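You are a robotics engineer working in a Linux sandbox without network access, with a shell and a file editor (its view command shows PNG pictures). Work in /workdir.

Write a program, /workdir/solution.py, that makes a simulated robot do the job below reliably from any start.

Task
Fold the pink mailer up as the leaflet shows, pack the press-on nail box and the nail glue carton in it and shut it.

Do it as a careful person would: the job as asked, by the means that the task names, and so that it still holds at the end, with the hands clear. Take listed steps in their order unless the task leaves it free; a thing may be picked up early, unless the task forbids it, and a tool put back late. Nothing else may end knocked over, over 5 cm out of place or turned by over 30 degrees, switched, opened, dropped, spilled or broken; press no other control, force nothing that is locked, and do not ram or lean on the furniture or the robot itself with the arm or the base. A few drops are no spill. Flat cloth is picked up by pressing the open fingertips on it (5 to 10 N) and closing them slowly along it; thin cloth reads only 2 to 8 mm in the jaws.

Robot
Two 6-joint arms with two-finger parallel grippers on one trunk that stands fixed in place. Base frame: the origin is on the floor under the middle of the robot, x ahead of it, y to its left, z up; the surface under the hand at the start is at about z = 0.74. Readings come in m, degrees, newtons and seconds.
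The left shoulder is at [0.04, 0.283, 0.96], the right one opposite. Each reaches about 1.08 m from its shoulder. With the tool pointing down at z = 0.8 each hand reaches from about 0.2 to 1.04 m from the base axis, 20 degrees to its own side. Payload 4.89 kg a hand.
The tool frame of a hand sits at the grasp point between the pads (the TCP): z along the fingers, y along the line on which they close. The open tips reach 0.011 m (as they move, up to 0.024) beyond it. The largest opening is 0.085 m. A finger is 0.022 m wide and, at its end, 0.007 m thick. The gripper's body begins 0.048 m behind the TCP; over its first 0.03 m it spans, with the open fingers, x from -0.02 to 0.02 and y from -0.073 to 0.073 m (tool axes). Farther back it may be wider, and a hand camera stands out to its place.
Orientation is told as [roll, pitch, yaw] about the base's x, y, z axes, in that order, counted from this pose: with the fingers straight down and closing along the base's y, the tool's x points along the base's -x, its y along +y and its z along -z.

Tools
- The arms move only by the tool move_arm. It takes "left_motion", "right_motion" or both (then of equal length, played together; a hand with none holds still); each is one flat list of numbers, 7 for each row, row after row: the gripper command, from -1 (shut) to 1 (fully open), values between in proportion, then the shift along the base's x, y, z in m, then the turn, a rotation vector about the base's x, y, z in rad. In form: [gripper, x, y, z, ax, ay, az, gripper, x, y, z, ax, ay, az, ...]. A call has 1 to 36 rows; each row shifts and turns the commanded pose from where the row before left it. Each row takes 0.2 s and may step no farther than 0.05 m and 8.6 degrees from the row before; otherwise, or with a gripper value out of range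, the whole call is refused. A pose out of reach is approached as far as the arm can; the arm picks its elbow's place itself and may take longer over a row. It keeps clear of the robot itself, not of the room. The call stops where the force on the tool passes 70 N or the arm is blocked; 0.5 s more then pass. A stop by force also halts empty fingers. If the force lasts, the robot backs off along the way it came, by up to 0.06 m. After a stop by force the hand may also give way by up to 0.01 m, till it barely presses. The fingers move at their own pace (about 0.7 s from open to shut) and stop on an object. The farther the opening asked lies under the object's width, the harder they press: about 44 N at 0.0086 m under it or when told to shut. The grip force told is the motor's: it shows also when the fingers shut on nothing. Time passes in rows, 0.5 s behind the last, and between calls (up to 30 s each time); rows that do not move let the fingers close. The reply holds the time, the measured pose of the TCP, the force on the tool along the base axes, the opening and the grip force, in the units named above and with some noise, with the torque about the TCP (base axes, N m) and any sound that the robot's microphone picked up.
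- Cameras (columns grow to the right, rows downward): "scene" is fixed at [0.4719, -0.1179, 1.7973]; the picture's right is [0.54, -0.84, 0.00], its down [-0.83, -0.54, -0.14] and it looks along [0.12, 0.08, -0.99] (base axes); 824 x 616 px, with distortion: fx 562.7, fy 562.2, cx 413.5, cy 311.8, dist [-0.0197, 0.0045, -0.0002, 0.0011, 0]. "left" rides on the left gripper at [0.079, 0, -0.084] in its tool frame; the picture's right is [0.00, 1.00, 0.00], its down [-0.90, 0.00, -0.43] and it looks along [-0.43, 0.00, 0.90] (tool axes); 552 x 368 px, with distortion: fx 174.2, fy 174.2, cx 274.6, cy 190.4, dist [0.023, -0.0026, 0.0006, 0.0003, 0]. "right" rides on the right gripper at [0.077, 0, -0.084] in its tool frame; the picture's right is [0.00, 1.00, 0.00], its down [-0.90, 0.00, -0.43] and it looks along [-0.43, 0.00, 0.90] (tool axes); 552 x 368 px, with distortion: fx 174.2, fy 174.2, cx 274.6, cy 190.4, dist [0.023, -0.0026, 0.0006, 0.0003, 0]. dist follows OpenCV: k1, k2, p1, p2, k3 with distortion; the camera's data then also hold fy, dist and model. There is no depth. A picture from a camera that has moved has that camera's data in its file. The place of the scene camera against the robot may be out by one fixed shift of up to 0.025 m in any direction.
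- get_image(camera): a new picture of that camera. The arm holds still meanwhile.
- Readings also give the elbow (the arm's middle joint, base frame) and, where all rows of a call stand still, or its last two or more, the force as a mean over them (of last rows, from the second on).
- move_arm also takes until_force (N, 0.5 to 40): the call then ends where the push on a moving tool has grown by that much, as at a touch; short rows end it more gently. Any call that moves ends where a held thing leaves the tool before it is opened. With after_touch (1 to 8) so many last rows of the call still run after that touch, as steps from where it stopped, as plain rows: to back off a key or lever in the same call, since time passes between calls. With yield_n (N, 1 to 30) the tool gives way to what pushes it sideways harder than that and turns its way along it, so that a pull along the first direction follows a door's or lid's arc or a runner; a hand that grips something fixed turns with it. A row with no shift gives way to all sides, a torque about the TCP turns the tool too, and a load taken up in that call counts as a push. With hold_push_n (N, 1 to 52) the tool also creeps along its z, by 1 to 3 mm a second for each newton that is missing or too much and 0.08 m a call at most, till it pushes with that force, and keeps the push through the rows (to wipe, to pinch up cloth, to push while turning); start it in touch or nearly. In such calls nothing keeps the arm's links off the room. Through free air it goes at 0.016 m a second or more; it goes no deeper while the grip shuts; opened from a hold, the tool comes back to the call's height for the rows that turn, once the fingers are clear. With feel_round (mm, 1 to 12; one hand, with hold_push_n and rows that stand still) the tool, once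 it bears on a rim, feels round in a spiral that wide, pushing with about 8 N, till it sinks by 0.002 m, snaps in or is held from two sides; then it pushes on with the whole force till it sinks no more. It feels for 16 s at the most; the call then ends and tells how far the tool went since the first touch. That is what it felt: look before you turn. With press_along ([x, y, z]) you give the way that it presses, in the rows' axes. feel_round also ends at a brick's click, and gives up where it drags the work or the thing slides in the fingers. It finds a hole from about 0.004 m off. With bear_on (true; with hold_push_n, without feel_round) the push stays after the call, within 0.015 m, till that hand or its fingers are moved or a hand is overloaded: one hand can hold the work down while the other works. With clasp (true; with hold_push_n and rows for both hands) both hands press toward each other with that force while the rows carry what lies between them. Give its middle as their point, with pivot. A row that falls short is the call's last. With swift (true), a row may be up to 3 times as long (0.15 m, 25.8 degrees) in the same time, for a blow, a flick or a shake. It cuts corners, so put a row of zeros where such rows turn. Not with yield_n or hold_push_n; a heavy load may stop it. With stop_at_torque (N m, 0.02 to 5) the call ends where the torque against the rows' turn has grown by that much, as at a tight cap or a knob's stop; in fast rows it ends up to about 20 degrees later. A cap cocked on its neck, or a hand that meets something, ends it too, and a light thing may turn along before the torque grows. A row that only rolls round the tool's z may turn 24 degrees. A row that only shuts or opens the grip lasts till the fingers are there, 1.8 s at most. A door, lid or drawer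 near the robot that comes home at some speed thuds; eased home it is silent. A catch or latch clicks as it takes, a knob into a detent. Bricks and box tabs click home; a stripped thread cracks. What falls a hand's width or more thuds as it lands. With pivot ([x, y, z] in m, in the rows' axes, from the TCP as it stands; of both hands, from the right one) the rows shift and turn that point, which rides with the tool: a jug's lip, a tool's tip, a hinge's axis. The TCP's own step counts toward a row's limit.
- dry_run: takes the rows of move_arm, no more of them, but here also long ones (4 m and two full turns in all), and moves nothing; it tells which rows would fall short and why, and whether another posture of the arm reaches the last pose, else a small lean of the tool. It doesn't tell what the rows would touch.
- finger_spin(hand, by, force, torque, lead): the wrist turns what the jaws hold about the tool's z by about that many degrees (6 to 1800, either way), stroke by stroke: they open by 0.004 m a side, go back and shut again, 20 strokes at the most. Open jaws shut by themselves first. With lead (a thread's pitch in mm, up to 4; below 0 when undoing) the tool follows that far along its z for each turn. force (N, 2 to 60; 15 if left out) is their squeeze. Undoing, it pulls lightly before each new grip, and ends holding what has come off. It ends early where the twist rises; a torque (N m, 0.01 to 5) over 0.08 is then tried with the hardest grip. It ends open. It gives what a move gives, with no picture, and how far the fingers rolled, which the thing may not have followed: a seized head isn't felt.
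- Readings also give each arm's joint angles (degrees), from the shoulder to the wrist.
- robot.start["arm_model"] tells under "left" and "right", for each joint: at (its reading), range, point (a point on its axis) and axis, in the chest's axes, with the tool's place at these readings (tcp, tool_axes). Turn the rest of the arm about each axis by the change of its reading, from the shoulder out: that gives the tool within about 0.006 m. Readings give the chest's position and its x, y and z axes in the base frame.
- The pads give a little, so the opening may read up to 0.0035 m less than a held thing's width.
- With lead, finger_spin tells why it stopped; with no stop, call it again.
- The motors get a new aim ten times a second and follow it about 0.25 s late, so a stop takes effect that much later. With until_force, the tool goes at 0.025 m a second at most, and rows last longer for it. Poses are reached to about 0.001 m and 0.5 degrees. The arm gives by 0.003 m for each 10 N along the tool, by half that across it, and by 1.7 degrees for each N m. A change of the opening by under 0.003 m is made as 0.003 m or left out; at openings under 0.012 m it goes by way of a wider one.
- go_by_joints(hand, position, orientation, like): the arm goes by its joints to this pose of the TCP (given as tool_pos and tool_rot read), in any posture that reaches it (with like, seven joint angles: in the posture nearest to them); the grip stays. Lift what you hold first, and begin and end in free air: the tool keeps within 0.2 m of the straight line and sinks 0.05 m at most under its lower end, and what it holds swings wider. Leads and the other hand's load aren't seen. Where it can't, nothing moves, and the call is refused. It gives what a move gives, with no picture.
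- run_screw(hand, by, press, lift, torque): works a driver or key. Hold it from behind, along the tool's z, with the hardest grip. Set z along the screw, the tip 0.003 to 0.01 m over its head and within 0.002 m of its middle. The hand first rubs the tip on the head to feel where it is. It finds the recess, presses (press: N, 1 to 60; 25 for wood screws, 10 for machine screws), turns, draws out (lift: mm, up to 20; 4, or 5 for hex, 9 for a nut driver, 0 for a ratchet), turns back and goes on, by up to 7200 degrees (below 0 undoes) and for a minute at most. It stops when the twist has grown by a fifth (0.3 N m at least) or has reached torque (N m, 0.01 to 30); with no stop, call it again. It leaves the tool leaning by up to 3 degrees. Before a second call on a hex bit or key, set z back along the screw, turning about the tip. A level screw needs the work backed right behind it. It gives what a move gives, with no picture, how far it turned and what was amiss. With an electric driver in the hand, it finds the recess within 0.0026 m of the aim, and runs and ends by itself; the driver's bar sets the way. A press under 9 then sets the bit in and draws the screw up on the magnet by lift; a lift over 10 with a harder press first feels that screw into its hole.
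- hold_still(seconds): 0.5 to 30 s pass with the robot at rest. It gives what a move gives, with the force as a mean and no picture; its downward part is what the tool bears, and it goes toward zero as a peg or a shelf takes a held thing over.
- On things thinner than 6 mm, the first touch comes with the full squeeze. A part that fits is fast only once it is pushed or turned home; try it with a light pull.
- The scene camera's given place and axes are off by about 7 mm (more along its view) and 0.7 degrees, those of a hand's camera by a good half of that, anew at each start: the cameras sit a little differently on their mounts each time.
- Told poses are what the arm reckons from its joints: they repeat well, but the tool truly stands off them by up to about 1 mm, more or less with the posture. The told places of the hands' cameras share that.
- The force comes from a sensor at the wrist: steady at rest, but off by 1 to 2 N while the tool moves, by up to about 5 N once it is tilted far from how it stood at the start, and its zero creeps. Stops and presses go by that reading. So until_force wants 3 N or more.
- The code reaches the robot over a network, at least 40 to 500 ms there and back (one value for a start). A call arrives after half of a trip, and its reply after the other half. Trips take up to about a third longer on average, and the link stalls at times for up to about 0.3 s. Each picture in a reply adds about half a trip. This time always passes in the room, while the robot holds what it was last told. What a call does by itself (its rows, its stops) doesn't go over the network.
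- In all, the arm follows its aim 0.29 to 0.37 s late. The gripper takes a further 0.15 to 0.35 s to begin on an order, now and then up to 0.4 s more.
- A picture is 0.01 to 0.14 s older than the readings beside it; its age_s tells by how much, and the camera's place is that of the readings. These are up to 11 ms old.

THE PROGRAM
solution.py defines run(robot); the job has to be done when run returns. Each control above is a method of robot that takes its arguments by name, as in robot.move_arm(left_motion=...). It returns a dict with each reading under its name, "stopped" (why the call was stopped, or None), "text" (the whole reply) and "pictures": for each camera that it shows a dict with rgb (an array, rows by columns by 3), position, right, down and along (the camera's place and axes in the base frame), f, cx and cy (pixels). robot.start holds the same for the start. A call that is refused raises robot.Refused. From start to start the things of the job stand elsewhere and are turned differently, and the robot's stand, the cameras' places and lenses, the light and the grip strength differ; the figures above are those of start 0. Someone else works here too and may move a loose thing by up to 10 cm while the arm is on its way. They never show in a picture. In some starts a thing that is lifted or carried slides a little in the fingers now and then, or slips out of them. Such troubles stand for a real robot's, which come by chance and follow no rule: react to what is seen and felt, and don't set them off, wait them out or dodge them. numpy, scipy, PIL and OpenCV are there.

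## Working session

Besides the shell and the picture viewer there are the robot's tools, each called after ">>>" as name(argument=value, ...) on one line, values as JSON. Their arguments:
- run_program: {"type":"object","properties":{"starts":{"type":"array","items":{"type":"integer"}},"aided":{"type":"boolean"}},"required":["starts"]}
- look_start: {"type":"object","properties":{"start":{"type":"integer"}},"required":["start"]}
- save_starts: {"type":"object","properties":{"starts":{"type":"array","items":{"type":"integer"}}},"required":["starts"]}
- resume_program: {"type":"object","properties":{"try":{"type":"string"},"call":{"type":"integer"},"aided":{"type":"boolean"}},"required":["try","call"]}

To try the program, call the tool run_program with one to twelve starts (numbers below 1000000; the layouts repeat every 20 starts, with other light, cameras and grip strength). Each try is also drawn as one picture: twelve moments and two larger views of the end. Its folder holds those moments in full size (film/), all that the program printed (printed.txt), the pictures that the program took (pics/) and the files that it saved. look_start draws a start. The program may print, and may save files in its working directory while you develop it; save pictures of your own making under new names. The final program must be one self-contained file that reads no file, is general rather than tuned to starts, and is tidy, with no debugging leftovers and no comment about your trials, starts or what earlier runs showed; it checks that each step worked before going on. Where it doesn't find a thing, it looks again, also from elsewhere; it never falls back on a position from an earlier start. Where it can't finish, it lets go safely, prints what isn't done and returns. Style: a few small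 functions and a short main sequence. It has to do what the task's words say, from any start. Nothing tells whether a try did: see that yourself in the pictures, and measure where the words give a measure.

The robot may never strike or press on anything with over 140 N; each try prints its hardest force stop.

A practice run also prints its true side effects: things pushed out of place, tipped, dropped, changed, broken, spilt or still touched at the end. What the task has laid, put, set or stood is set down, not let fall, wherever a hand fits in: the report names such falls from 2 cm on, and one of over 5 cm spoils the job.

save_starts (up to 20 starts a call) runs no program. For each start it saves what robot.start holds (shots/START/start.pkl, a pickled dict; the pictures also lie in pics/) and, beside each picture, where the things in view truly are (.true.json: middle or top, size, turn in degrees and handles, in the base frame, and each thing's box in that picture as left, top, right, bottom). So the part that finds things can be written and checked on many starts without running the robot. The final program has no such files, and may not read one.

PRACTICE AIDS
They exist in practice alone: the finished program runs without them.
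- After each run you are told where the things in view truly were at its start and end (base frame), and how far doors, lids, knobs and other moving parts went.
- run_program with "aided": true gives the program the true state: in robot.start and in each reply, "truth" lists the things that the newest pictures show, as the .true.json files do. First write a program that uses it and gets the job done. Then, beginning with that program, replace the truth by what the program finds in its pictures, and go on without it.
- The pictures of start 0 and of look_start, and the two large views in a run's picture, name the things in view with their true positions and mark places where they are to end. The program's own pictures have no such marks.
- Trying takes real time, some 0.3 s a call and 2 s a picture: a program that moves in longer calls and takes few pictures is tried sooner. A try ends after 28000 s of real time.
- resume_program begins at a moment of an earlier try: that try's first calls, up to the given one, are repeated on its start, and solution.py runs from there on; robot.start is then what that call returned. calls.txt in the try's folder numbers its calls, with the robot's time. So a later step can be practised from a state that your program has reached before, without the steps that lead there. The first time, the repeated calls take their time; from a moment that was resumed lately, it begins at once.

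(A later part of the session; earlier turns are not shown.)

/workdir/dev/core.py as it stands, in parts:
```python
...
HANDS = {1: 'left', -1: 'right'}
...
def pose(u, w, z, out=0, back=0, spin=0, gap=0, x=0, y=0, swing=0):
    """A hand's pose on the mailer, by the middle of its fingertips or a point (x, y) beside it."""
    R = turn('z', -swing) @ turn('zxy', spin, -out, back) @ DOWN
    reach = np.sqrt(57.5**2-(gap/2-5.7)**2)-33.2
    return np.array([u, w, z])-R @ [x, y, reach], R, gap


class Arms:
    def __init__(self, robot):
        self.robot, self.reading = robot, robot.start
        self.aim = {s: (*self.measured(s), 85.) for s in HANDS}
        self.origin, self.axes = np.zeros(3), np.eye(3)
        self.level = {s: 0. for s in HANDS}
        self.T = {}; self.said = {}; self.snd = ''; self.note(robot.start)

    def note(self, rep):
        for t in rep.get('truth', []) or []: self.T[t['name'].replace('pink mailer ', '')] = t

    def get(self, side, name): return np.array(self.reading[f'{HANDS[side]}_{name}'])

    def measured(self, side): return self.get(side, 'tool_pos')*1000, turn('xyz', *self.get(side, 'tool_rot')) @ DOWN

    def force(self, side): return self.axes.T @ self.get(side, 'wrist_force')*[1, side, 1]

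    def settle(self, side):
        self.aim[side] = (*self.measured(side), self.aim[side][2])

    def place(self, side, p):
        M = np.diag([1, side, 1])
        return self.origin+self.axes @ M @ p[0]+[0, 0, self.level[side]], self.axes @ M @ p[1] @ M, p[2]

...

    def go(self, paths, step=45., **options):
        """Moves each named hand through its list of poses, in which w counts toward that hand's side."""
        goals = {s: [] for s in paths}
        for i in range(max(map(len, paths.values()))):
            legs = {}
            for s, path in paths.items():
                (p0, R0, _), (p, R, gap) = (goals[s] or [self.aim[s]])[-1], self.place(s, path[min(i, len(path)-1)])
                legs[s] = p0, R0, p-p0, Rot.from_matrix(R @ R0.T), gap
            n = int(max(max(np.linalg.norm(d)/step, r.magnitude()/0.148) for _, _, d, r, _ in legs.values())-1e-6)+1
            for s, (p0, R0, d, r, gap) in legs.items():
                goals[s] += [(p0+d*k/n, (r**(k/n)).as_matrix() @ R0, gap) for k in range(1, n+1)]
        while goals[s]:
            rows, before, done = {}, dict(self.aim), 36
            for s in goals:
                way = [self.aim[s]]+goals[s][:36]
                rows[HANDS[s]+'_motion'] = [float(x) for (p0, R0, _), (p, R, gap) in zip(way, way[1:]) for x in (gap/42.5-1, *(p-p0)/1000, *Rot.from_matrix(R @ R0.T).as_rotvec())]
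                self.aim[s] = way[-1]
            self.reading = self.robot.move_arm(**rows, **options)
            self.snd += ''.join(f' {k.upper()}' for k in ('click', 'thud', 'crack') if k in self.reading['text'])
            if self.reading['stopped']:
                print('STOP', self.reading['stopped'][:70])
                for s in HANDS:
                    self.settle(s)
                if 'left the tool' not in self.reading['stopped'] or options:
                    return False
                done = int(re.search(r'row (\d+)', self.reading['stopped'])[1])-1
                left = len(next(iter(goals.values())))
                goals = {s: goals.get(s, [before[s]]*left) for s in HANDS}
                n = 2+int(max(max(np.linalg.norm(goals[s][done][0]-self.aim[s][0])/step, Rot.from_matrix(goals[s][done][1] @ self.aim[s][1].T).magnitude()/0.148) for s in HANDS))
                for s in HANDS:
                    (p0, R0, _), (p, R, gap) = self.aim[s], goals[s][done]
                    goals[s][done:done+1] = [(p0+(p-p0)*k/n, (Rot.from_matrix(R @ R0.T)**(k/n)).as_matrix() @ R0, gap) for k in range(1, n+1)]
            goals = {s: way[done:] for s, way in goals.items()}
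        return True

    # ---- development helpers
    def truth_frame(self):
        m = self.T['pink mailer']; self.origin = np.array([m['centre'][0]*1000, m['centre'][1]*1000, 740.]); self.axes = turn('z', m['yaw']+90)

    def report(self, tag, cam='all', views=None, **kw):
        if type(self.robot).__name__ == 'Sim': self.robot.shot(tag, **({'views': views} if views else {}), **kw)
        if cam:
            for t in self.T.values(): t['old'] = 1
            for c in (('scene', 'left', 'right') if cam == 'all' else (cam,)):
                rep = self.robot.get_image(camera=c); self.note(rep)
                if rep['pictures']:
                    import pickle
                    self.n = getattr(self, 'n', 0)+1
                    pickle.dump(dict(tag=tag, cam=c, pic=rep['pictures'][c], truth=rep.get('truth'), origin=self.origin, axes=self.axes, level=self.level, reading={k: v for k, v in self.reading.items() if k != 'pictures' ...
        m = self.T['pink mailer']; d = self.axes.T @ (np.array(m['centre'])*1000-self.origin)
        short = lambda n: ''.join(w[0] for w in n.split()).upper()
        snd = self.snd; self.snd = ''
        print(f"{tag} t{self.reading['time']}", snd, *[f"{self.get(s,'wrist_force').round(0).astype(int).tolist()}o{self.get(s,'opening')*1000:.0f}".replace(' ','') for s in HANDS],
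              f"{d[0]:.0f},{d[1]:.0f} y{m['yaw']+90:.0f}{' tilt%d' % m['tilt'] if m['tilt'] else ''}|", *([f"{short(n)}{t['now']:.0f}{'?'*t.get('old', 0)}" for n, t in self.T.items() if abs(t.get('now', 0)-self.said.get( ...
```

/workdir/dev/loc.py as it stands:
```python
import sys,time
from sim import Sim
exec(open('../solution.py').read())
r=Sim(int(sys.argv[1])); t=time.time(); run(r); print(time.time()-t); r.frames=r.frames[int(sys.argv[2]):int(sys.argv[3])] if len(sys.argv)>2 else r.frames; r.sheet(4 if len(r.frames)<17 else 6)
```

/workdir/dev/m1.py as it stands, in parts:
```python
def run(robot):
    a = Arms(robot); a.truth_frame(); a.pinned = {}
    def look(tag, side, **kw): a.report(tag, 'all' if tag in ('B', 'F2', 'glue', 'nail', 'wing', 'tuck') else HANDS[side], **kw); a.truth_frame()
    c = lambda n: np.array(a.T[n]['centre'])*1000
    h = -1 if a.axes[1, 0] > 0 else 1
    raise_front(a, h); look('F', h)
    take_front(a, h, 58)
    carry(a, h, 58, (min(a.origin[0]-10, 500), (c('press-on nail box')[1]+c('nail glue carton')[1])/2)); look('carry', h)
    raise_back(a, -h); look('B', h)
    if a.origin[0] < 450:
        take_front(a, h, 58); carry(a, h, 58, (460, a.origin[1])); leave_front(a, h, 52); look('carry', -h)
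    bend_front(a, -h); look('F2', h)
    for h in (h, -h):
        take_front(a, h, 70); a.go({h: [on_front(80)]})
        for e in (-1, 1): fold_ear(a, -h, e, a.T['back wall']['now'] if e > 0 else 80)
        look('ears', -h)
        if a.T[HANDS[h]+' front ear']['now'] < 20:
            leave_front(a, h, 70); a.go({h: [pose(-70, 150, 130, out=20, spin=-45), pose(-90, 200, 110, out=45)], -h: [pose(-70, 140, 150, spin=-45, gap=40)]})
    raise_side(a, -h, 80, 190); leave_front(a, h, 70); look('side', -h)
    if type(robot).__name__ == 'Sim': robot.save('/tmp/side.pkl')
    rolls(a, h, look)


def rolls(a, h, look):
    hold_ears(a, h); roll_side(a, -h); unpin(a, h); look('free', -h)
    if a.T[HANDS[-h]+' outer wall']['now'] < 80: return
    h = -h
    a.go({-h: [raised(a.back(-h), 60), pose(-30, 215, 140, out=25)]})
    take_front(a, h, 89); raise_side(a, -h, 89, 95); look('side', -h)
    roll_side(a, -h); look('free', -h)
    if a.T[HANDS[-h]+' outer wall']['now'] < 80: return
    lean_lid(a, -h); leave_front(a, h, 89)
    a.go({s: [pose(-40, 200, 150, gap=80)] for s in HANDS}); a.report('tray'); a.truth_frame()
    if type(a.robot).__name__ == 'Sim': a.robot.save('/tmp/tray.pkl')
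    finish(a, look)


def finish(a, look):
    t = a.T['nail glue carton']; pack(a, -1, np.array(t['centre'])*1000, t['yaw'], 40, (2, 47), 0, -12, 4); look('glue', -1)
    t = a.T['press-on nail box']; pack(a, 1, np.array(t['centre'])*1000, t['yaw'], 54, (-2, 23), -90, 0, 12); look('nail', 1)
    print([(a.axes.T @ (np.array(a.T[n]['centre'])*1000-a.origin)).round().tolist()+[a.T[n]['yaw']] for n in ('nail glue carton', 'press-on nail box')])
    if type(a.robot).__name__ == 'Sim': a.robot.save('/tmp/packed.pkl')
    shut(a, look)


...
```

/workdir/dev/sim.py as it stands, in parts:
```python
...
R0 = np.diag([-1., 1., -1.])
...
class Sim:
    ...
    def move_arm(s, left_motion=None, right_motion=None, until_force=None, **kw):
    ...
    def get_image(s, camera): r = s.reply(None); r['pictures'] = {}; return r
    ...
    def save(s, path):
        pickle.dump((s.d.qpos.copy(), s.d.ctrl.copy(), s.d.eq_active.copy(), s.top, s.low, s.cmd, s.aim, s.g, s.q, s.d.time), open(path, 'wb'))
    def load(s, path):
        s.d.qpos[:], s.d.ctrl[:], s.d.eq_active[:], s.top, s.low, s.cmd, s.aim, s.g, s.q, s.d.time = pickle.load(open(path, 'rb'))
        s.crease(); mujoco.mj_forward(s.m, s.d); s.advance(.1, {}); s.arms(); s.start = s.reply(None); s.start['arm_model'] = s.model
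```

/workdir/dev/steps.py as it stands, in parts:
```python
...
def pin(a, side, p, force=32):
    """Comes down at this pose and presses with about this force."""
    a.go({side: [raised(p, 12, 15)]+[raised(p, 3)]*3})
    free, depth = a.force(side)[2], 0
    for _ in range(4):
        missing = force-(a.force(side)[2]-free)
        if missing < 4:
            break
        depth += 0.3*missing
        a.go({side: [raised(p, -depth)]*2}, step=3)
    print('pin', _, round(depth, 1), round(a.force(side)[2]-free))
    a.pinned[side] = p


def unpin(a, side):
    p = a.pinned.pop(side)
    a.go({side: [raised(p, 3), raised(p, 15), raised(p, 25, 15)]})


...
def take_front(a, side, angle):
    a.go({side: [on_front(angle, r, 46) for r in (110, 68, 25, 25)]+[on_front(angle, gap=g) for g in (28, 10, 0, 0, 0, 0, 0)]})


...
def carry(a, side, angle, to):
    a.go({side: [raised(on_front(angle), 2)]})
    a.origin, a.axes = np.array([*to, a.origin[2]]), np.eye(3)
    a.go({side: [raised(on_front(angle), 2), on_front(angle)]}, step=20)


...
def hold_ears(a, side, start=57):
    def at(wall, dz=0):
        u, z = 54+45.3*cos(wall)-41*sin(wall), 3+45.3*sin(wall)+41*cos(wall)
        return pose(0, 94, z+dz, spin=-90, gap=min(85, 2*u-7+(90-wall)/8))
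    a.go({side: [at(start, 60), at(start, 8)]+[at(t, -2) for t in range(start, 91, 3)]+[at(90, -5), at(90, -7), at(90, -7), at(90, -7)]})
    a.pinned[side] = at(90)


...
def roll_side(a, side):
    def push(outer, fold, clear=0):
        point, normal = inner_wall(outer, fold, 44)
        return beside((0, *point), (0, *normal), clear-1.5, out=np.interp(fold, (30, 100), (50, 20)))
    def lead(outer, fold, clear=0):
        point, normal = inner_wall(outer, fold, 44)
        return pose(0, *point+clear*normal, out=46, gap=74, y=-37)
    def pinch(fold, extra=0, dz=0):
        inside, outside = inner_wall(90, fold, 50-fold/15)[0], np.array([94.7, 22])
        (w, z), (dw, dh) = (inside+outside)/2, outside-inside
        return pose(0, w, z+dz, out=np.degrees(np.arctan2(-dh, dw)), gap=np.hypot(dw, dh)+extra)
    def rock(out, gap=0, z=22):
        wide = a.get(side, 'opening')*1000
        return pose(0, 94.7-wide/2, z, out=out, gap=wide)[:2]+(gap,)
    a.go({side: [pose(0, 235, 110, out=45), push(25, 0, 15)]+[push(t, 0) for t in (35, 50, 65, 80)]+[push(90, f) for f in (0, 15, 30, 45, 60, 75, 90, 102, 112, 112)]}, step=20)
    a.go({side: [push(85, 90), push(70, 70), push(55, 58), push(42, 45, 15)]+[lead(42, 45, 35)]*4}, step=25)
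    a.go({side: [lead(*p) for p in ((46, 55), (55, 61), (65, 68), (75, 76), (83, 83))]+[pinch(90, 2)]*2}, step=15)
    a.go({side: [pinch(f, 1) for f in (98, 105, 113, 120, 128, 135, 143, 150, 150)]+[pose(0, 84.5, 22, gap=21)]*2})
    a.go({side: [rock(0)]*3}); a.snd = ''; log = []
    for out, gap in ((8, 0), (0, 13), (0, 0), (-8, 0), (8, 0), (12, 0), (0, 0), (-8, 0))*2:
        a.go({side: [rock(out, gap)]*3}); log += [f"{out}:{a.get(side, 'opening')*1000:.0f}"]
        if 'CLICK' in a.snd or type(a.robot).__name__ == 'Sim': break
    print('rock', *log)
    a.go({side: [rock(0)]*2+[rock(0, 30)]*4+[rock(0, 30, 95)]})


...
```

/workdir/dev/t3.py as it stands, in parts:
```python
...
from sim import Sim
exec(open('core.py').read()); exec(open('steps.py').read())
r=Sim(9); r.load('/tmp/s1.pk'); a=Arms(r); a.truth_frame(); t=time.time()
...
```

>>> run_program(starts=[11], aided=true)

```text
start 11: the program ran to its end; ended at 9 s after 77 calls; force stops 0; side effects: none; picture: runs/028_start11/film.png
truly, at the start (base frame, m): pink mailer middle [0.421, 0.066, 0.741], turned -136.0 degrees; press-on nail box middle [0.488, 0.385, 0.748], turned 128.0 degrees; pink mailer inside top [0.424, 0.064, 0.743], turned -136.0 degrees; nail glue carton middle [0.473, -0.238, 0.748], turned -92.0 degrees; pink mailer tuck flap middle [0.59, -0.109, 0.741], turned to -0.0 degrees (shut 90.0, open 0.0); pink mailer left inner wall middle [0.556, 0.197, 0.741], turned to 0.0 degrees (shut 90.0, open 0.0); pink mailer left front ear middle [0.446, 0.204, 0.741], turned to -0.0 degrees (shut 90.0, open 0.0); pink mailer left wall top middle [0.533, 0.175, 0.741], turned to 0.0 degrees (shut 90.0, open 0.0); pink mailer left outer wall middle [0.51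, 0.152, 0.741], turned to -0.0 degrees (shut 90.0, open 0.0); pink mailer lid middle [0.536, -0.053, 0.741], turned to -0.0 degrees (shut 90.0, open 0.0); pink mailer right lid wing middle [0.462, -0.125, 0.741], turned to 0.0 degrees (shut 90.0, open 0.0); pink mailer left lid wing middle [0.611, 0.019, 0.741], turned to 0.0 degrees (shut 90.0, open 0.0); pink mailer front wall middle [0.363, 0.126, 0.741], turned to 0.0 degrees (shut 90.0, open 0.0); pink mailer left back ear middle [0.56, 0.086, 0.741], turned to 0.0 degrees (shut 90.0, open 0.0); leaflet middle [0.813, 0.123, 0.873], turned -97.0 degrees; pink mailer back wall middle [0.479, 0.006, 0.741], turned to -0.0 degrees (shut 90.0, open 0.0)
truly, at the end (base frame, m): pink mailer middle [0.421, 0.066, 0.741], turned -136.0 degrees; press-on nail box middle [0.488, 0.385, 0.748], turned 128.0 degrees; pink mailer inside top [0.424, 0.064, 0.743], turned -136.0 degrees; nail glue carton middle [0.473, -0.238, 0.748], turned -92.0 degrees; pink mailer tuck flap middle [0.59, -0.109, 0.741], turned to -0.0 degrees (shut 90.0, open 0.0); pink mailer left inner wall middle [0.556, 0.197, 0.741], turned to 0.0 degrees (shut 90.0, open 0.0); pink mailer left front ear middle [0.446, 0.204, 0.741], turned to -0.0 degrees (shut 90.0, open 0.0); pink mailer left wall top middle [0.533, 0.175, 0.741], turned to 0.0 degrees (shut 90.0, open 0.0); pink mailer left outer wall middle [0.51, 0.152, 0.741], turned to -0.0 degrees (shut 90.0, open 0.0); pink mailer lid middle [0.536, -0.053, 0.741], turned to -0.0 degrees (shut 90.0, open 0.0); pink mailer right lid wing middle [0.462, -0.125, 0.741], turned to 0.0 degrees (shut 90.0, open 0.0); pink mailer left lid wing middle [0.611, 0.019, 0.741], turned to 0.0 degrees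 (shut 90.0, open 0.0); pink mailer front wall middle [0.363, 0.126, 0.741], turned to 0.0 degrees (shut 90.0, open 0.0); pink mailer left back ear middle [0.56, 0.086, 0.741], turned to 0.0 degrees (shut 90.0, open 0.0); leaflet middle [0.813, 0.123, 0.873], turned -97.0 degrees; pink mailer back wall middle [0.479, 0.006, 0.741], turned to -0.0 degrees (shut 90.0, open 0.0)
truly, parts that move: pink mailer tuck flap turns from 90 (shut) to 0 (open) degrees: -0 at the start, -0 to -0 on the way, -0 at the end; pink mailer left inner wall turns from 90 (shut) to 0 (open) degrees: 0 at the start, 0 to 0 on the way, 0 at the end; pink mailer left front ear turns from 90 (shut) to 0 (open) degrees: -0 at the start, -0 to -0 on the way, -0 at the end; pink mailer left wall top turns from 90 (shut) to 0 (open) degrees: 0 at the start, 0 to 0 on the way, 0 at the end; pink mailer left outer wall turns from 90 (shut) to 0 (open) degrees: -0 at the start, -0 to -0 on the way, -0 at the end; pink mailer lid turns from 90 (shut) to 0 (open) degrees: -0 at the start, -0 to -0 on the way, -0 at the end; pink mailer right lid wing turns from 90 (shut) to 0 (open) degrees: 0 at the start, 0 to 0 on the way, 0 at the end; pink mailer left lid wing turns from 90 (shut) to 0 (open) degrees: 0 at the start, 0 to 0 on the way, 0 at the end
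4, 0.017], 'yaw': -92.0, 'tilt': 0, 'foot_top_z': [0.74, 0.757]}, {'name': 'pink mailer tuck flap', 'centre': [0.59, -0.109, 0.741], 'handles': [[0.603, -0.122, 0.741]], 'moves': 'turns', 'axis': [-0.72, -0.69, 0.0], 'pivot': [0.572, -0.09, 0.741], 'now': -0.0, 'shut_open': [90.0, 0.0]}, {'name': 'pink mailer left inner wall', 'centre': [0.556, 0.197, 0.741], 'handles': [[0.572, 0.212, 0.741]], 'moves': 'turns', 'axis': [0.69, -0.72, 0.0], 'pivot': [0.536, 0.177, 0.741], 'now': 0.0, 'shut_open': [90.0, 0.0]}, {'name': 'pink mailer left front ear', 'centre': [0.446, 0.204, 0.741], 'handles': [[0.462, 0.214, 0.741]], 'moves': 'turns', 'axis': [0.69, -0.72, 0.0], 'pivot': [0.427, 0.189, 0.741], 'now': -0.0, 'shut_open': [90.0, 0.0]}, {'name': 'pink mailer left wall top', 'centre': [0.533, 0.175, 0.741], 'moves': 'turns', 'axis': [0.69, -0.72, 0.0], 'pivot': [0.531, 0.172, 0.741], 'now': 0.0, 'shut_open': [90.0, 0.0]}, {'name': 'pink mailer left outer wall', 'centre': [0.51, 0.152, 0.741], 'moves': 'turns', 'axis': [0.69, -0.72, 0.0], 'pivot': [0.488, 0.131, 0.741], 'now': -0.0, 'shut_open': [90.0, 0.0]}, {'name': 'pink mailer lid', 'centre': [0.536, -0.053, 0.741], 'moves': 'turns', 'axis': [-0.72, -0.69, 0.0], 'pivot': [0.499, -0.015, 0.741], 'now': -0.0, 'shut_open': [90.0, 0.0]}, {'name': 'pink mailer right lid wing', 'centre': [0.462, -0.125, 0.741], 'handles': [[0.454, -0.147, 0.741]], 'moves': 'turns', 'axis': [-0.69, 0.72, 0.0], 'pivot': [0.476, -0.108, 0.741], 'now': 0.0, 'shut_open': [90.0, 0.0]}, {'name': 'pink mailer left lid wing', 'centre': [0.611, 0.019, 0.741], 'handles': [[0.633, 0.025, 0.741]], 'moves': 'turns', 'axis': [0.69, -0.72, 0.0], 'pivot': [0.594, 0.005, 0.741], 'now': 0.0, 'shut_open': [90.0, 0.0]}, {'name': 'pink mailer front wall', 'centre': [0.363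, 0.126, 0.741], 'moves': 'turns', 'axis': [0.72, 0.69, 0.0], 'pivot': [0.384, 0.105, 0.741], 'now': 0.0, 'shut_open': [90.0, 0.0]}, {'name': 'pink mailer left back ear', 'centre': [0.56, 0.086, 0.741], 'handles': [[0.57, 0.102, 0.741]], 'moves': 'turns', 'axis': [0.69, -0.72, 0.0], 'pivot': [0.544, 0.068, 0.741], 'now': 0.0, 'shut_open': [90.0, 0.0]}, {'name': 'leaflet', 'centre': [0.813, 0.123, 0.873], 'size': [0.42, 0.193, 0.265], 'yaw': -97.0, 'tilt': 0, 'foot_top_z': [0.74, 1.005]}, {'name': 'pink mailer back wall', 'centre': [0.479, 0.006, 0.741], 'moves': 'turns', 'axis': [-0.72, -0.69, 0.0], 'pivot': [0.458, 0.028, 0.741], 'now': -0.0, 'shut_open': [90.0, 0.0]}], 'pictures': {}}
```

```bash
cd /workdir; cut -c1-700 runs/028_start11/printed.txt; echo; sed 's/time: [0-9.]* *|*//' runs/028_start11/dry.txt | cut -d' ' -f4- | sed 's/[0-9.-]\+/#/g' | sort | uniq -c | cut -c1-600
```

```text
1 0.5418887138366699 {'stopped': None, 'text': "left hand would fall short: row 2, 3 (row 2: the arm would meet the robot's body; short by 0.006 m and 6.0 degrees; another posture of the arm reaches the last pose)", 'left hand would fall short': "row 2, 3 (row 2: the arm would meet the robot's body; short by 0.006 m and 6.0 degrees; another posture of the arm reaches the last pose)", 'truth': [{'name': 'pink mailer', 'centre': [0.421, 0.066, 0.741], 'size': [0.186, 0.108, 0.003], 'yaw': -136.0, 'tilt': 0, 'foot_top_z': [0.74, 0.743]}, {'name': 'press-on nail box', 'centre': [0.488, 0.385, 0.748], 'size': [0.1, 0.054, 0.017], 'yaw': 128.0, 'tilt': 0, 'foot_top_z': [0.74, 0.757]}, {'name': 'pi
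-1 0.5420017242431641 {'stopped': None, 'text': 'every row is in reach', 'every row is in reach': '', 'truth': [{'name': 'pink mailer', 'centre': [0.421, 0.066, 0.741], 'size': [0.186, 0.108, 0.003], 'yaw': -136.0, 'tilt': 0, 'foot_top_z': [0.74, 0.743]}, {'name': 'press-on nail box', 'centre': [0.488, 0.385, 0.748], 'size': [0.1, 0.054, 0.017], 'yaw': 128.0, 'tilt': 0, 'foot_top_z': [0.74, 0.757]}, {'name': 'pink mailer inside', 'top': [0.424, 0.064, 0.743], 'size': [0.142, 0.081], 'yaw': -136.0}, {'name': 'nail glue carton', 'centre': [0.473, -0.238, 0.748], 'size': [0.085, 0.04, 0.017], 'yaw': -92.0, 'tilt': 0, 'foot_top_z': [0.74, 0.757]}, {'name': 'pink mailer tuck flap', 'centre': [0.5

     65 every row is in reach
      2 left hand would fall short: row # (row #: the arm would meet the other arm; short by # m and # degrees; another posture of the arm reaches the last pose)
      2 left hand would fall short: row # (row #: the arm would meet the robot's body; short by # m and # degrees; another posture of the arm reaches the last pose)
      1 left hand would fall short: row #, # (row #: the arm would meet the other arm; short by # m and # degrees; no clear posture reaches the last pose from here; it does with the tool turned by [#, #, #] degrees about the base axes)
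      4 left hand would fall short: row #, # (row #: the arm would meet the robot's body; short by # m and # degrees; another posture of the arm reaches the last pose)
      1 left hand would fall short: row #, # (row #: the arm would meet the robot's body; short by # m and # degrees; no clear posture reaches the last pose from here; it does with the tool turned by [#, #, #] degrees about the base axes)
```

```bash
cd /workdir; grep -v "every row" runs/028_start11/dry.txt | cut -c1-150; python3 - <<'E'
import pickle,json,numpy as np
np.set_printoptions(precision=3,suppress=True)
st=pickle.load(open('shots/11/start.pkl','rb'))
M=st['arm_model']['left']
for k in M: print(k, M[k])
for s in range(20):
    T={}
    for c in ('scene','left','right'):
        for t in json.load(open(f'shots/{s}/pics/000_{c}.true.json'))['things']: T[t['name']]=t
    m=T['pink mailer']; g=lambda n:(np.array(T[n]['centre'][:2])*1000).round().astype(int).tolist()+[int(T[n]['yaw'])] if n in T else None
    print(s,g('pink mailer')[:2],m['yaw']+90,g('press-on nail box'),g('nail glue carton'),g('leaflet'))
E
```

```text
380 -140 25 left hand would fall short: row 2, 3 (row 2: the arm would meet the other arm; short by 0.036 m and 38.0 degrees; no clear posture reaches
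380 -140 50 left hand would fall short: row 2 (row 2: the arm would meet the other arm; short by 0.015 m and 16.0 degrees; another posture of the arm 
380 50 -50 left hand would fall short: row 2, 3 (row 2: the arm would meet the robot's body; short by 0.012 m and 13.0 degrees; another posture of the
380 90 -50 left hand would fall short: row 2, 3 (row 2: the arm would meet the robot's body; short by 0.023 m and 24.0 degrees; no clear posture reach
380 90 -25 left hand would fall short: row 2, 3 (row 2: the arm would meet the robot's body; short by 0.014 m and 16.0 degrees; another posture of the
410 -140 25 left hand would fall short: row 2 (row 2: the arm would meet the other arm; short by 0.022 m and 23.0 degrees; another posture of the arm 
410 50 -50 left hand would fall short: row 2 (row 2: the arm would meet the robot's body; short by 0.003 m and 4.0 degrees; another posture of the arm
410 90 -50 left hand would fall short: row 2, 3 (row 2: the arm would meet the robot's body; short by 0.013 m and 14.0 degrees; another posture of the
410 90 -25 left hand would fall short: row 2, 3 (row 2: the arm would meet the robot's body; short by 0.009 m and 10.0 degrees; another posture of the
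440 90 -50 left hand would fall short: row 3 (row 3: the arm would meet the robot's body; short by 0.083 m and 2.0 degrees; another posture of the arm
at [-13.43, -2.53, 0.0, 116.1, 113.75, 90.02, -13.44]
range [[-170.0, 170.0], [-95.0, 112.0], [0.0, 0.0], [2.0, 164.0], [-66.0, 273.0], [-170.0, 170.0], [-175.0, 175.0]]
point [[0.06, 0.42, 0.0], [0.0921, 0.2858, 0.0], [0.0921, 0.2858, 0.0], [0.0434, 0.4088, 0.4246], [0.3929, 0.4923, 0.2678], [0.4223, 0.3687, 0.2678], [0.5199, 0.3921, 0.1682]]
axis [[0.0, 0.0, -1.0], [-0.2322, 0.9727, 0.0], [0.0, 0.0, 0.0], [-0.2322, 0.9727, 0.0], [0.2322, -0.9727, 0.0], [0.9727, 0.2322, 0.0032], [-0.003, -0.001, 1.0]]
slides [False, False, False, False, False, False, False]
tcp [0.5203, 0.3922, 0.0261]
tool_axes [[-1.0, 0.0001, -0.003], [0.0001, 1.0, 0.001], [0.003, 0.001, -1.0]]
0 [596, -43] -5.0 [676, 312, 112] [676, -411, -113] None
1 [506, -13] -32.0 [533, 261, -61] [573, -377, 63] [917, -165, -100]
2 [451, -50] -2.0 [530, 334, 118] [519, -338, 156] [868, -35, -97]
3 [555, -53] -1.0 [632, 286, -138] [606, -356, 172] [940, 103, -80]
4 [514, -122] 49.0 [584, 261, -110] [556, -378, -64] None
5 [499, 55] 14.0 [545, 360, 150] [579, -315, -132] [909, -18, -103]
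6 [426, -22] 4.0 [494, 344, -94] [451, -345, 81] None
7 [392, -58] -24.0 [468, 300, -103] [460, -342, 82] [824, -68, -76]
8 [513, 84] -13.0 [588, 399, -31] [536, -312, 171] None
9 [503, -50] 0.0 [596, 234, 58] [575, -335, -110] None
10 [534, -61] -22.0 [635, 271, 26] [570, -374, 16] None
11 [421, 66] -46.0 [488, 385, 128] [473, -238, -92] [813, 123, -97]
12 [540, 89] 15.0 [607, 443, 168] [607, -286, -69] None
13 [558, -10] 17.0 [574, 340, -151] [637, -345, 73] None
14 [563, 69] -19.0 [640, 359, 20] [630, -221, -159] None
15 [538, -10] 9.0 [645, 308, 52] [540, -301, -116] None
16 [445, 19] -6.0 [507, 370, 158] [521, -223, -101] None
17 [610, 26] -21.0 [643, 384, -108] [668, -264, 91] None
18 [454, -39] 32.0 [519, 281, 77] [509, -414, -106] [846, -197, -99]
19 [512, -145] -12.0 [543, 294, 94] [578, -366, -103] None
```

```bash
cd /workdir; python3 - <<'E'
import pickle,glob
from PIL import Image
import numpy as np
fs=sorted(glob.glob('runs/027_start4/film/*.png')); print(fs)
W=Image.new('RGB',(1650,740))
for i,f in enumerate([fs[3],fs[9],fs[10]]): W.paste(Image.open(f).resize((550,370)),(i%3*550,0))
L=sorted(glob.glob('runs/027_start4/log*.pkl')); print([l.split('/')[-1] for l in L])
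for i,f in enumerate([L[1],L[-2],L[-1]]):
    p=pickle.load(open(f,'rb')); W.paste(Image.fromarray((255*(p['pic']['rgb']/255)**.7).astype(np.uint8)),(i*550,370))
W.save('view/a.png')
for f in L[:5]:
    p=pickle.load(open(f,'rb')); r=p['reading']; print(p['tag'], r['right_tool_pos'], r['right_tool_rot'], r['right_torque'], r['right_grasp_force'], [(t['name'][-10:],t['centre'],t.get('yaw'),t.get('tilt')) for t in p['truth'] if t['name'] in('pink mailer','leaflet')])
E
```

```text
['runs/027_start4/film/00_0s.png', 'runs/027_start4/film/01_17s.png', 'runs/027_start4/film/02_31s.png', 'runs/027_start4/film/03_50s.png', 'runs/027_start4/film/04_69s.png', 'runs/027_start4/film/05_82s.png', 'runs/027_start4/film/06_94s.png', 'runs/027_start4/film/07_106s.png', 'runs/027_start4/film/08_129s.png', 'runs/027_start4/film/09_157s.png', 'runs/027_start4/film/10_178s.png', 'runs/027_start4/film/11_204s.png']
['log01_F_right.pkl', 'log02_carry_right.pkl', 'log03_tip_left.pkl', 'log04_pin_left.pkl', 'log05_Btop_left.pkl', 'log06_B_scene.pkl', 'log07_B_left.pkl', 'log08_B_right.pkl', 'log09_F2_scene.pkl', 'log10_F2_left.pkl', 'log11_F2_right.pkl', 'log12_ears_left.pkl', 'log13_ears_right.pkl', 'log14_side_right.pkl', 'log15_free_right.pkl']
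F [0.4478, -0.2353, 0.7933] [0.1, -8.7, 48.9] [-0.03, 0.0, 0.02] 18.1 [('ink mailer', [0.516, -0.121, 0.742], -41.0, 0)]
carry [0.4238, -0.0834, 0.785] [-32.0, 0.4, 94.3] [0.02, 0.02, 0.14] 18.9 [('ink mailer', [0.504, -0.063, 0.742], -85.0, 0)]
tip [0.4297, -0.1019, 0.8265] [-33.0, -13.9, 99.2] [0.04, -0.11, 0.07] 19.4 [('ink mailer', [0.506, -0.064, 0.785], -80.0, 15)]
pin [0.4801, -0.0886, 0.7571] [-1.0, -42.9, 8.3] [0.93, 0.17, 0.24] 1.4 [('ink mailer', [0.504, -0.072, 0.741], -82.0, 0)]
Btop [0.4799, -0.0886, 0.757] [-1.0, -43.5, 8.3] [0.92, -0.18, 0.16] 1.6 [('ink mailer', [0.504, -0.072, 0.741], -82.0, 0)]
```

View /workdir/view/a.png

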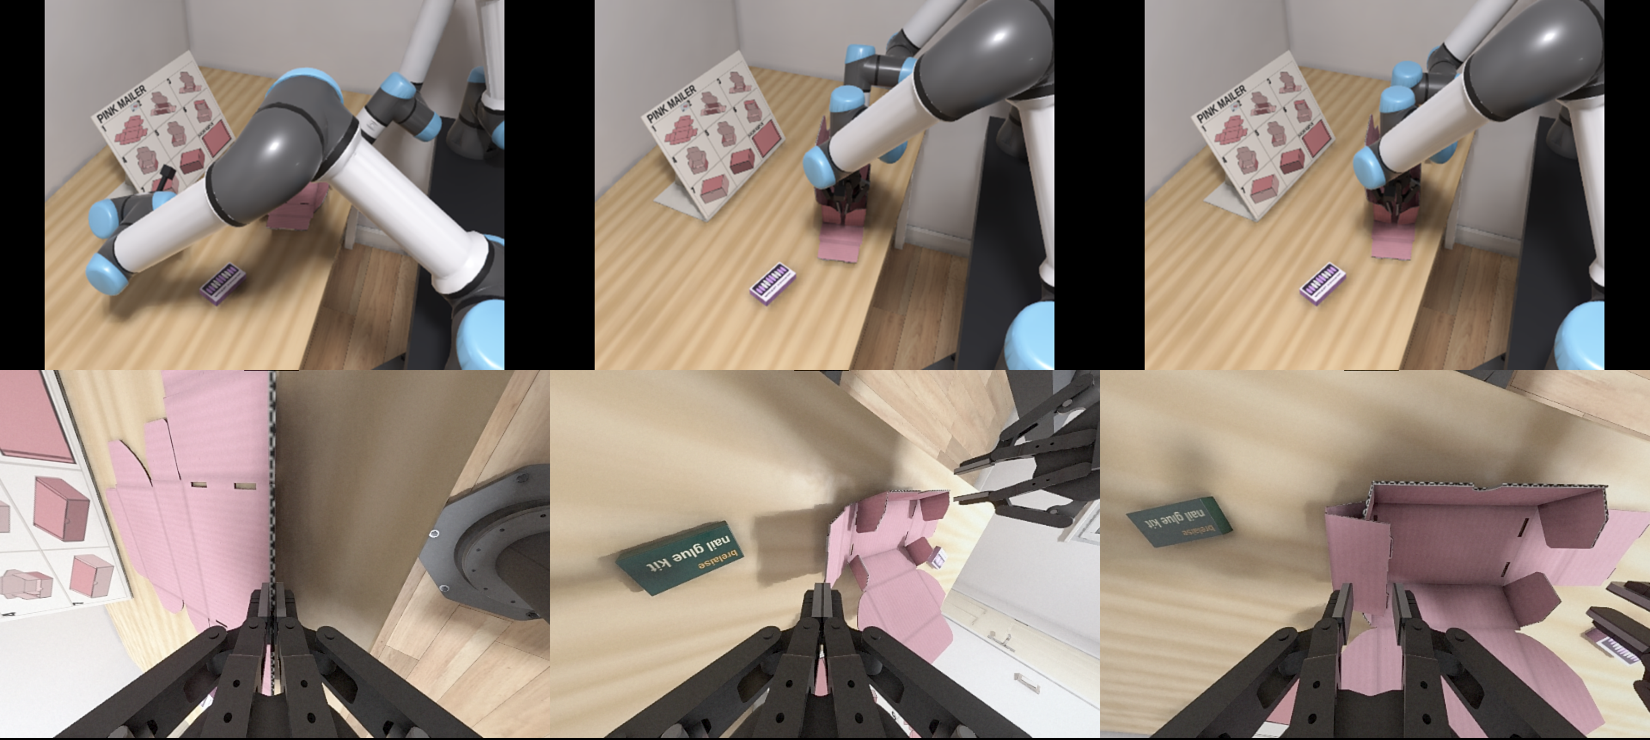

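```bash
cd /workdir/dev; python3 - <<'E'
s=open('core.py').read()
a=s.index("    def go(self, paths"); b=s.index("    # ---- development helpers")
s=s[:a]+'''    def go(self, paths, step=45., **options):
        """Moves each named hand through its list of poses, in which w counts toward that hand's side."""
        ways = {s: [self.place(s, path[min(i, len(path)-1)]) for i in range(max(map(len, paths.values())))] for s, path in paths.items()}
        for _ in range(12):
            ways = {s: way[1:] for s, way in in_steps({s: [self.aim[s]]+way for s, way in ways.items()}, step).items()}
            before, done = dict(self.aim), 36
            self.reading = self.robot.move_arm(**{HANDS[s]+'_motion': rows([self.aim[s]]+way[:done]) for s, way in ways.items()}, **options)
            self.aim.update({s: way[:done][-1] for s, way in ways.items()})
            self.logged()
            stop = self.reading['stopped']
            if stop:
                print('STOP', stop[:70])
                for s in HANDS:
                    self.settle(s)
                if 'left the tool' not in stop or options:
                    return False
                done = int(re.search(r'row (\\d+)', stop)[1])-1
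                count = len(next(iter(ways.values())))
                ways = {s: ways.get(s, [before[s]]*count) for s in HANDS}
            elif 'short' in self.reading['text']:
                print('SHORT', [l[:150] for l in self.reading['text'].split('\\n') if 'short' in l])
                for s in ways:
                    if re.search(HANDS[s]+'.*short', self.reading['text']):
                        self.settle(s)
            ways = {s: way[done:] for s, way in ways.items()}
            if not any(ways.values()):
                return True

'''+s[b:]
s=s.replace("class Arms:",'''def in_steps(ways, step):
    """Fills poses into the hands' ways, so that no step is longer than a row may be."""
    filled = {s: way[:1] for s, way in ways.items()}
    for i in range(1, len(next(iter(ways.values())))):
        legs = {s: (way[i][0]-way[i-1][0], Rot.from_matrix(way[i][1] @ way[i-1][1].T)) for s, way in ways.items()}
        n = int(max(max(np.linalg.norm(d)/step, r.magnitude()/0.148) for d, r in legs.values())-1e-6)+1
        for s, (d, r) in legs.items():
            p, R, _ = ways[s][i-1]
            filled[s] += [(p+d*k/n, (r**(k/n)).as_matrix() @ R, ways[s][i][2]) for k in range(1, n+1)]
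    return filled


def rows(way):
    return [float(x) for (p0, R0, _), (p, R, gap) in zip(way, way[1:]) for x in (gap/42.5-1, *(p-p0)/1000, *Rot.from_matrix(R @ R0.T).as_rotvec())]


class Arms:''')
s=s.replace("    def truth_frame(self):",'''    def logged(self):
        import sys
        r = self.reading; self.snd += ''.join(f' {k.upper()}' for k in ('click', 'thud', 'crack') if k in r['text'])
        if type(self.robot).__name__ == 'Sim': return
        f = sys._getframe(2); self.calls = getattr(self, 'calls', 0)+1
        line = f"{self.calls} {f.f_code.co_name}:{f.f_lineno} t{r['time']}"
        for s in HANDS:
            p, R = self.measured(s); e = self.axes.T @ (p-self.aim[s][0]); ang = np.degrees(Rot.from_matrix(R @ self.aim[s][1].T).magnitude())
            line += f" | F{(self.axes.T @ self.get(s, 'wrist_force')).round().astype(int).tolist()} e{e.round().astype(int).tolist()}/{ang:.0f} o{self.get(s, 'opening')*1000:.1f}".replace(', ', ',')
        extra = [l for l in r['text'].split('\\n') if not re.match(r'(time|chest|left_|right_|(left|right) joints allow)', l)]
        if getattr(self, 'trace', 0):
            seen = {}
            for c in ('left', 'right'):
                self.calls += 1
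                for t in self.robot.get_image(camera=c).get('truth') or []: seen[t['name'].replace('pink mailer ', '')] = t
            if 'pink mailer' in seen:
                m = seen['pink mailer']; d = self.axes.T @ (np.array(m['centre'])*1000-self.origin); line += f" | {d[0]:.0f},{d[1]:.0f} y{m['yaw']+90:.0f} t{m['tilt']}"
            last = self.__dict__.setdefault('last', {})
            for n, t in seen.items():
                if 'now' in t and abs(t['now']-last.get(n, 0)) > 1: last[n] = t['now']; line += f" {''.join(w[0] for w in n.split()).upper()}{t['now']:.0f}"
        with open('trace.txt', 'a') as fh: print(line, *extra, file=fh)

    def truth_frame(self):''')
s=s.replace("rep = self.robot.get_image(camera=c); self.note(rep)","rep = self.robot.get_image(camera=c); self.note(rep); self.calls = getattr(self, 'calls', 0)+1")
s=s.replace("""        print(f"{tag} t{self.reading['time']}", snd,""","""        print(f"{tag} t{self.reading['time']}", snd, file=open('trace.txt', 'a')) if type(self.robot).__name__ != 'Sim' else 0
        print(f"{tag} t{self.reading['time']}", snd,""")
open('core.py','w').write(s)
s=open('m1.py').read()
s=s.replace("""    take_front(a, h, 58)
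    carry(a, h, 58, (min(a.origin[0]-10, 500),""","""    wrist = (a.origin-215*a.axes[:, 0])[:2]
    if np.linalg.norm(wrist-[60, 420*h]) < 380:
        a.go({h: [pose(-60, 120, 130)]}); a.go({h: [pose(60, 270, 170)]}); h = -h
    take_front(a, h, 58)
    carry(a, h, 58, (np.clip(500, a.origin[0]-65, a.origin[0]-10),""")
s=s.replace("    hold_ears(a, h); roll_side(a, -h); unpin(a, h); look('free', -h)","    a.trace = 1; hold_ears(a, h); roll_side(a, -h); unpin(a, h); a.trace = 0; look('free', -h)")
s=s.replace("    roll_side(a, -h); look('free', -h)\n    if","    a.trace = 1; roll_side(a, -h); a.trace = 0; look('free', -h)\n    if")
s=s.replace("40, (2, 47), 0, -12, 4)","40, (2, 50), 0, -12, 4)").replace("54, (-2, 23), -90, 0, 12)","54, (-2, 24), -90, 0, 12)")
s=s.replace("    finish(a, look)\n\n","    if type(a.robot).__name__ == 'Sim': finish(a, look)\n\n",1)
open('m1.py','w').write(s)
s=open('steps.py').read()
s=s.replace("((8, 0), (0, 13), (0, 0), (-8, 0), (8, 0), (12, 0), (0, 0), (-8, 0))*2","((13, 0), (0, 0), (-8, 0), (0, 13), (13, 0), (0, 0), (-8, 0), (-14, 0), (0, 0))")
s=s.replace("print('pin', _, round(depth, 1), round(a.force(side)[2]-free))","")
open('steps.py','w').write(s)
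E
cat core.py steps.py m1.py > ../solution.py; (python3 loc.py 11 2>&1 | grep -E "sim|STOP|SHORT|end|Error|rock" > /tmp/a11 &) ; python3 loc.py 17 2>&1 | grep -E "sim|STOP|SHORT|end|Error|rock"; echo; cat /tmp/a11
```

```text
   [sim 61.3] contact left_body / tuck flap 0.5 N
   [sim 136.0] contact lid / right_cplb 0.4 N
   [sim 147.1] contact right lid wing / right_cplb 0.3 N
   [sim 153.0] left tabs click
rock 13:14
   [sim 191.6] right tabs click
rock 13:13
   [sim 198.5] contact right_knkb / tuck flap 0.3 N
bend t292.1  [0,0,23]o84 [2,0,0]o4 0,-1 y4| L24 TF50
   [sim 297.4] right out of reach [ 28.  71.   0.   2.  28.  75. -72.]
   [sim 297.4] right arm -32 mm over table
   [sim 300.3] right arm near trunk
   [sim 311.8] left wrist near singular [-13.  37.   0. 126. 126.  15.  53.]
end t315.4  [0,0,0]o84 [0,0,0]o84 0,-0 y5|

   [sim 67.3] contact right_body / tuck flap 0.5 N
   [sim 152.8] contact left_cpla / lid 0.5 N
   [sim 169.8] right tabs click
   [sim 169.9] contact left lid wing / left_cpla 0.5 N
rock 13:14
   [sim 208.4] left tabs click
rock 13:13
   [sim 215.5] contact left_knka / tuck flap 1.3 N
   [sim 304.2] right arm near trunk
bend t305.7  [0,0,23]o84 [2,-1,0]o4 0,-1 y-2| L24 TF50
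end t329.0  [0,0,0]o84 [0,0,0]o84 0,0 y-2|
```

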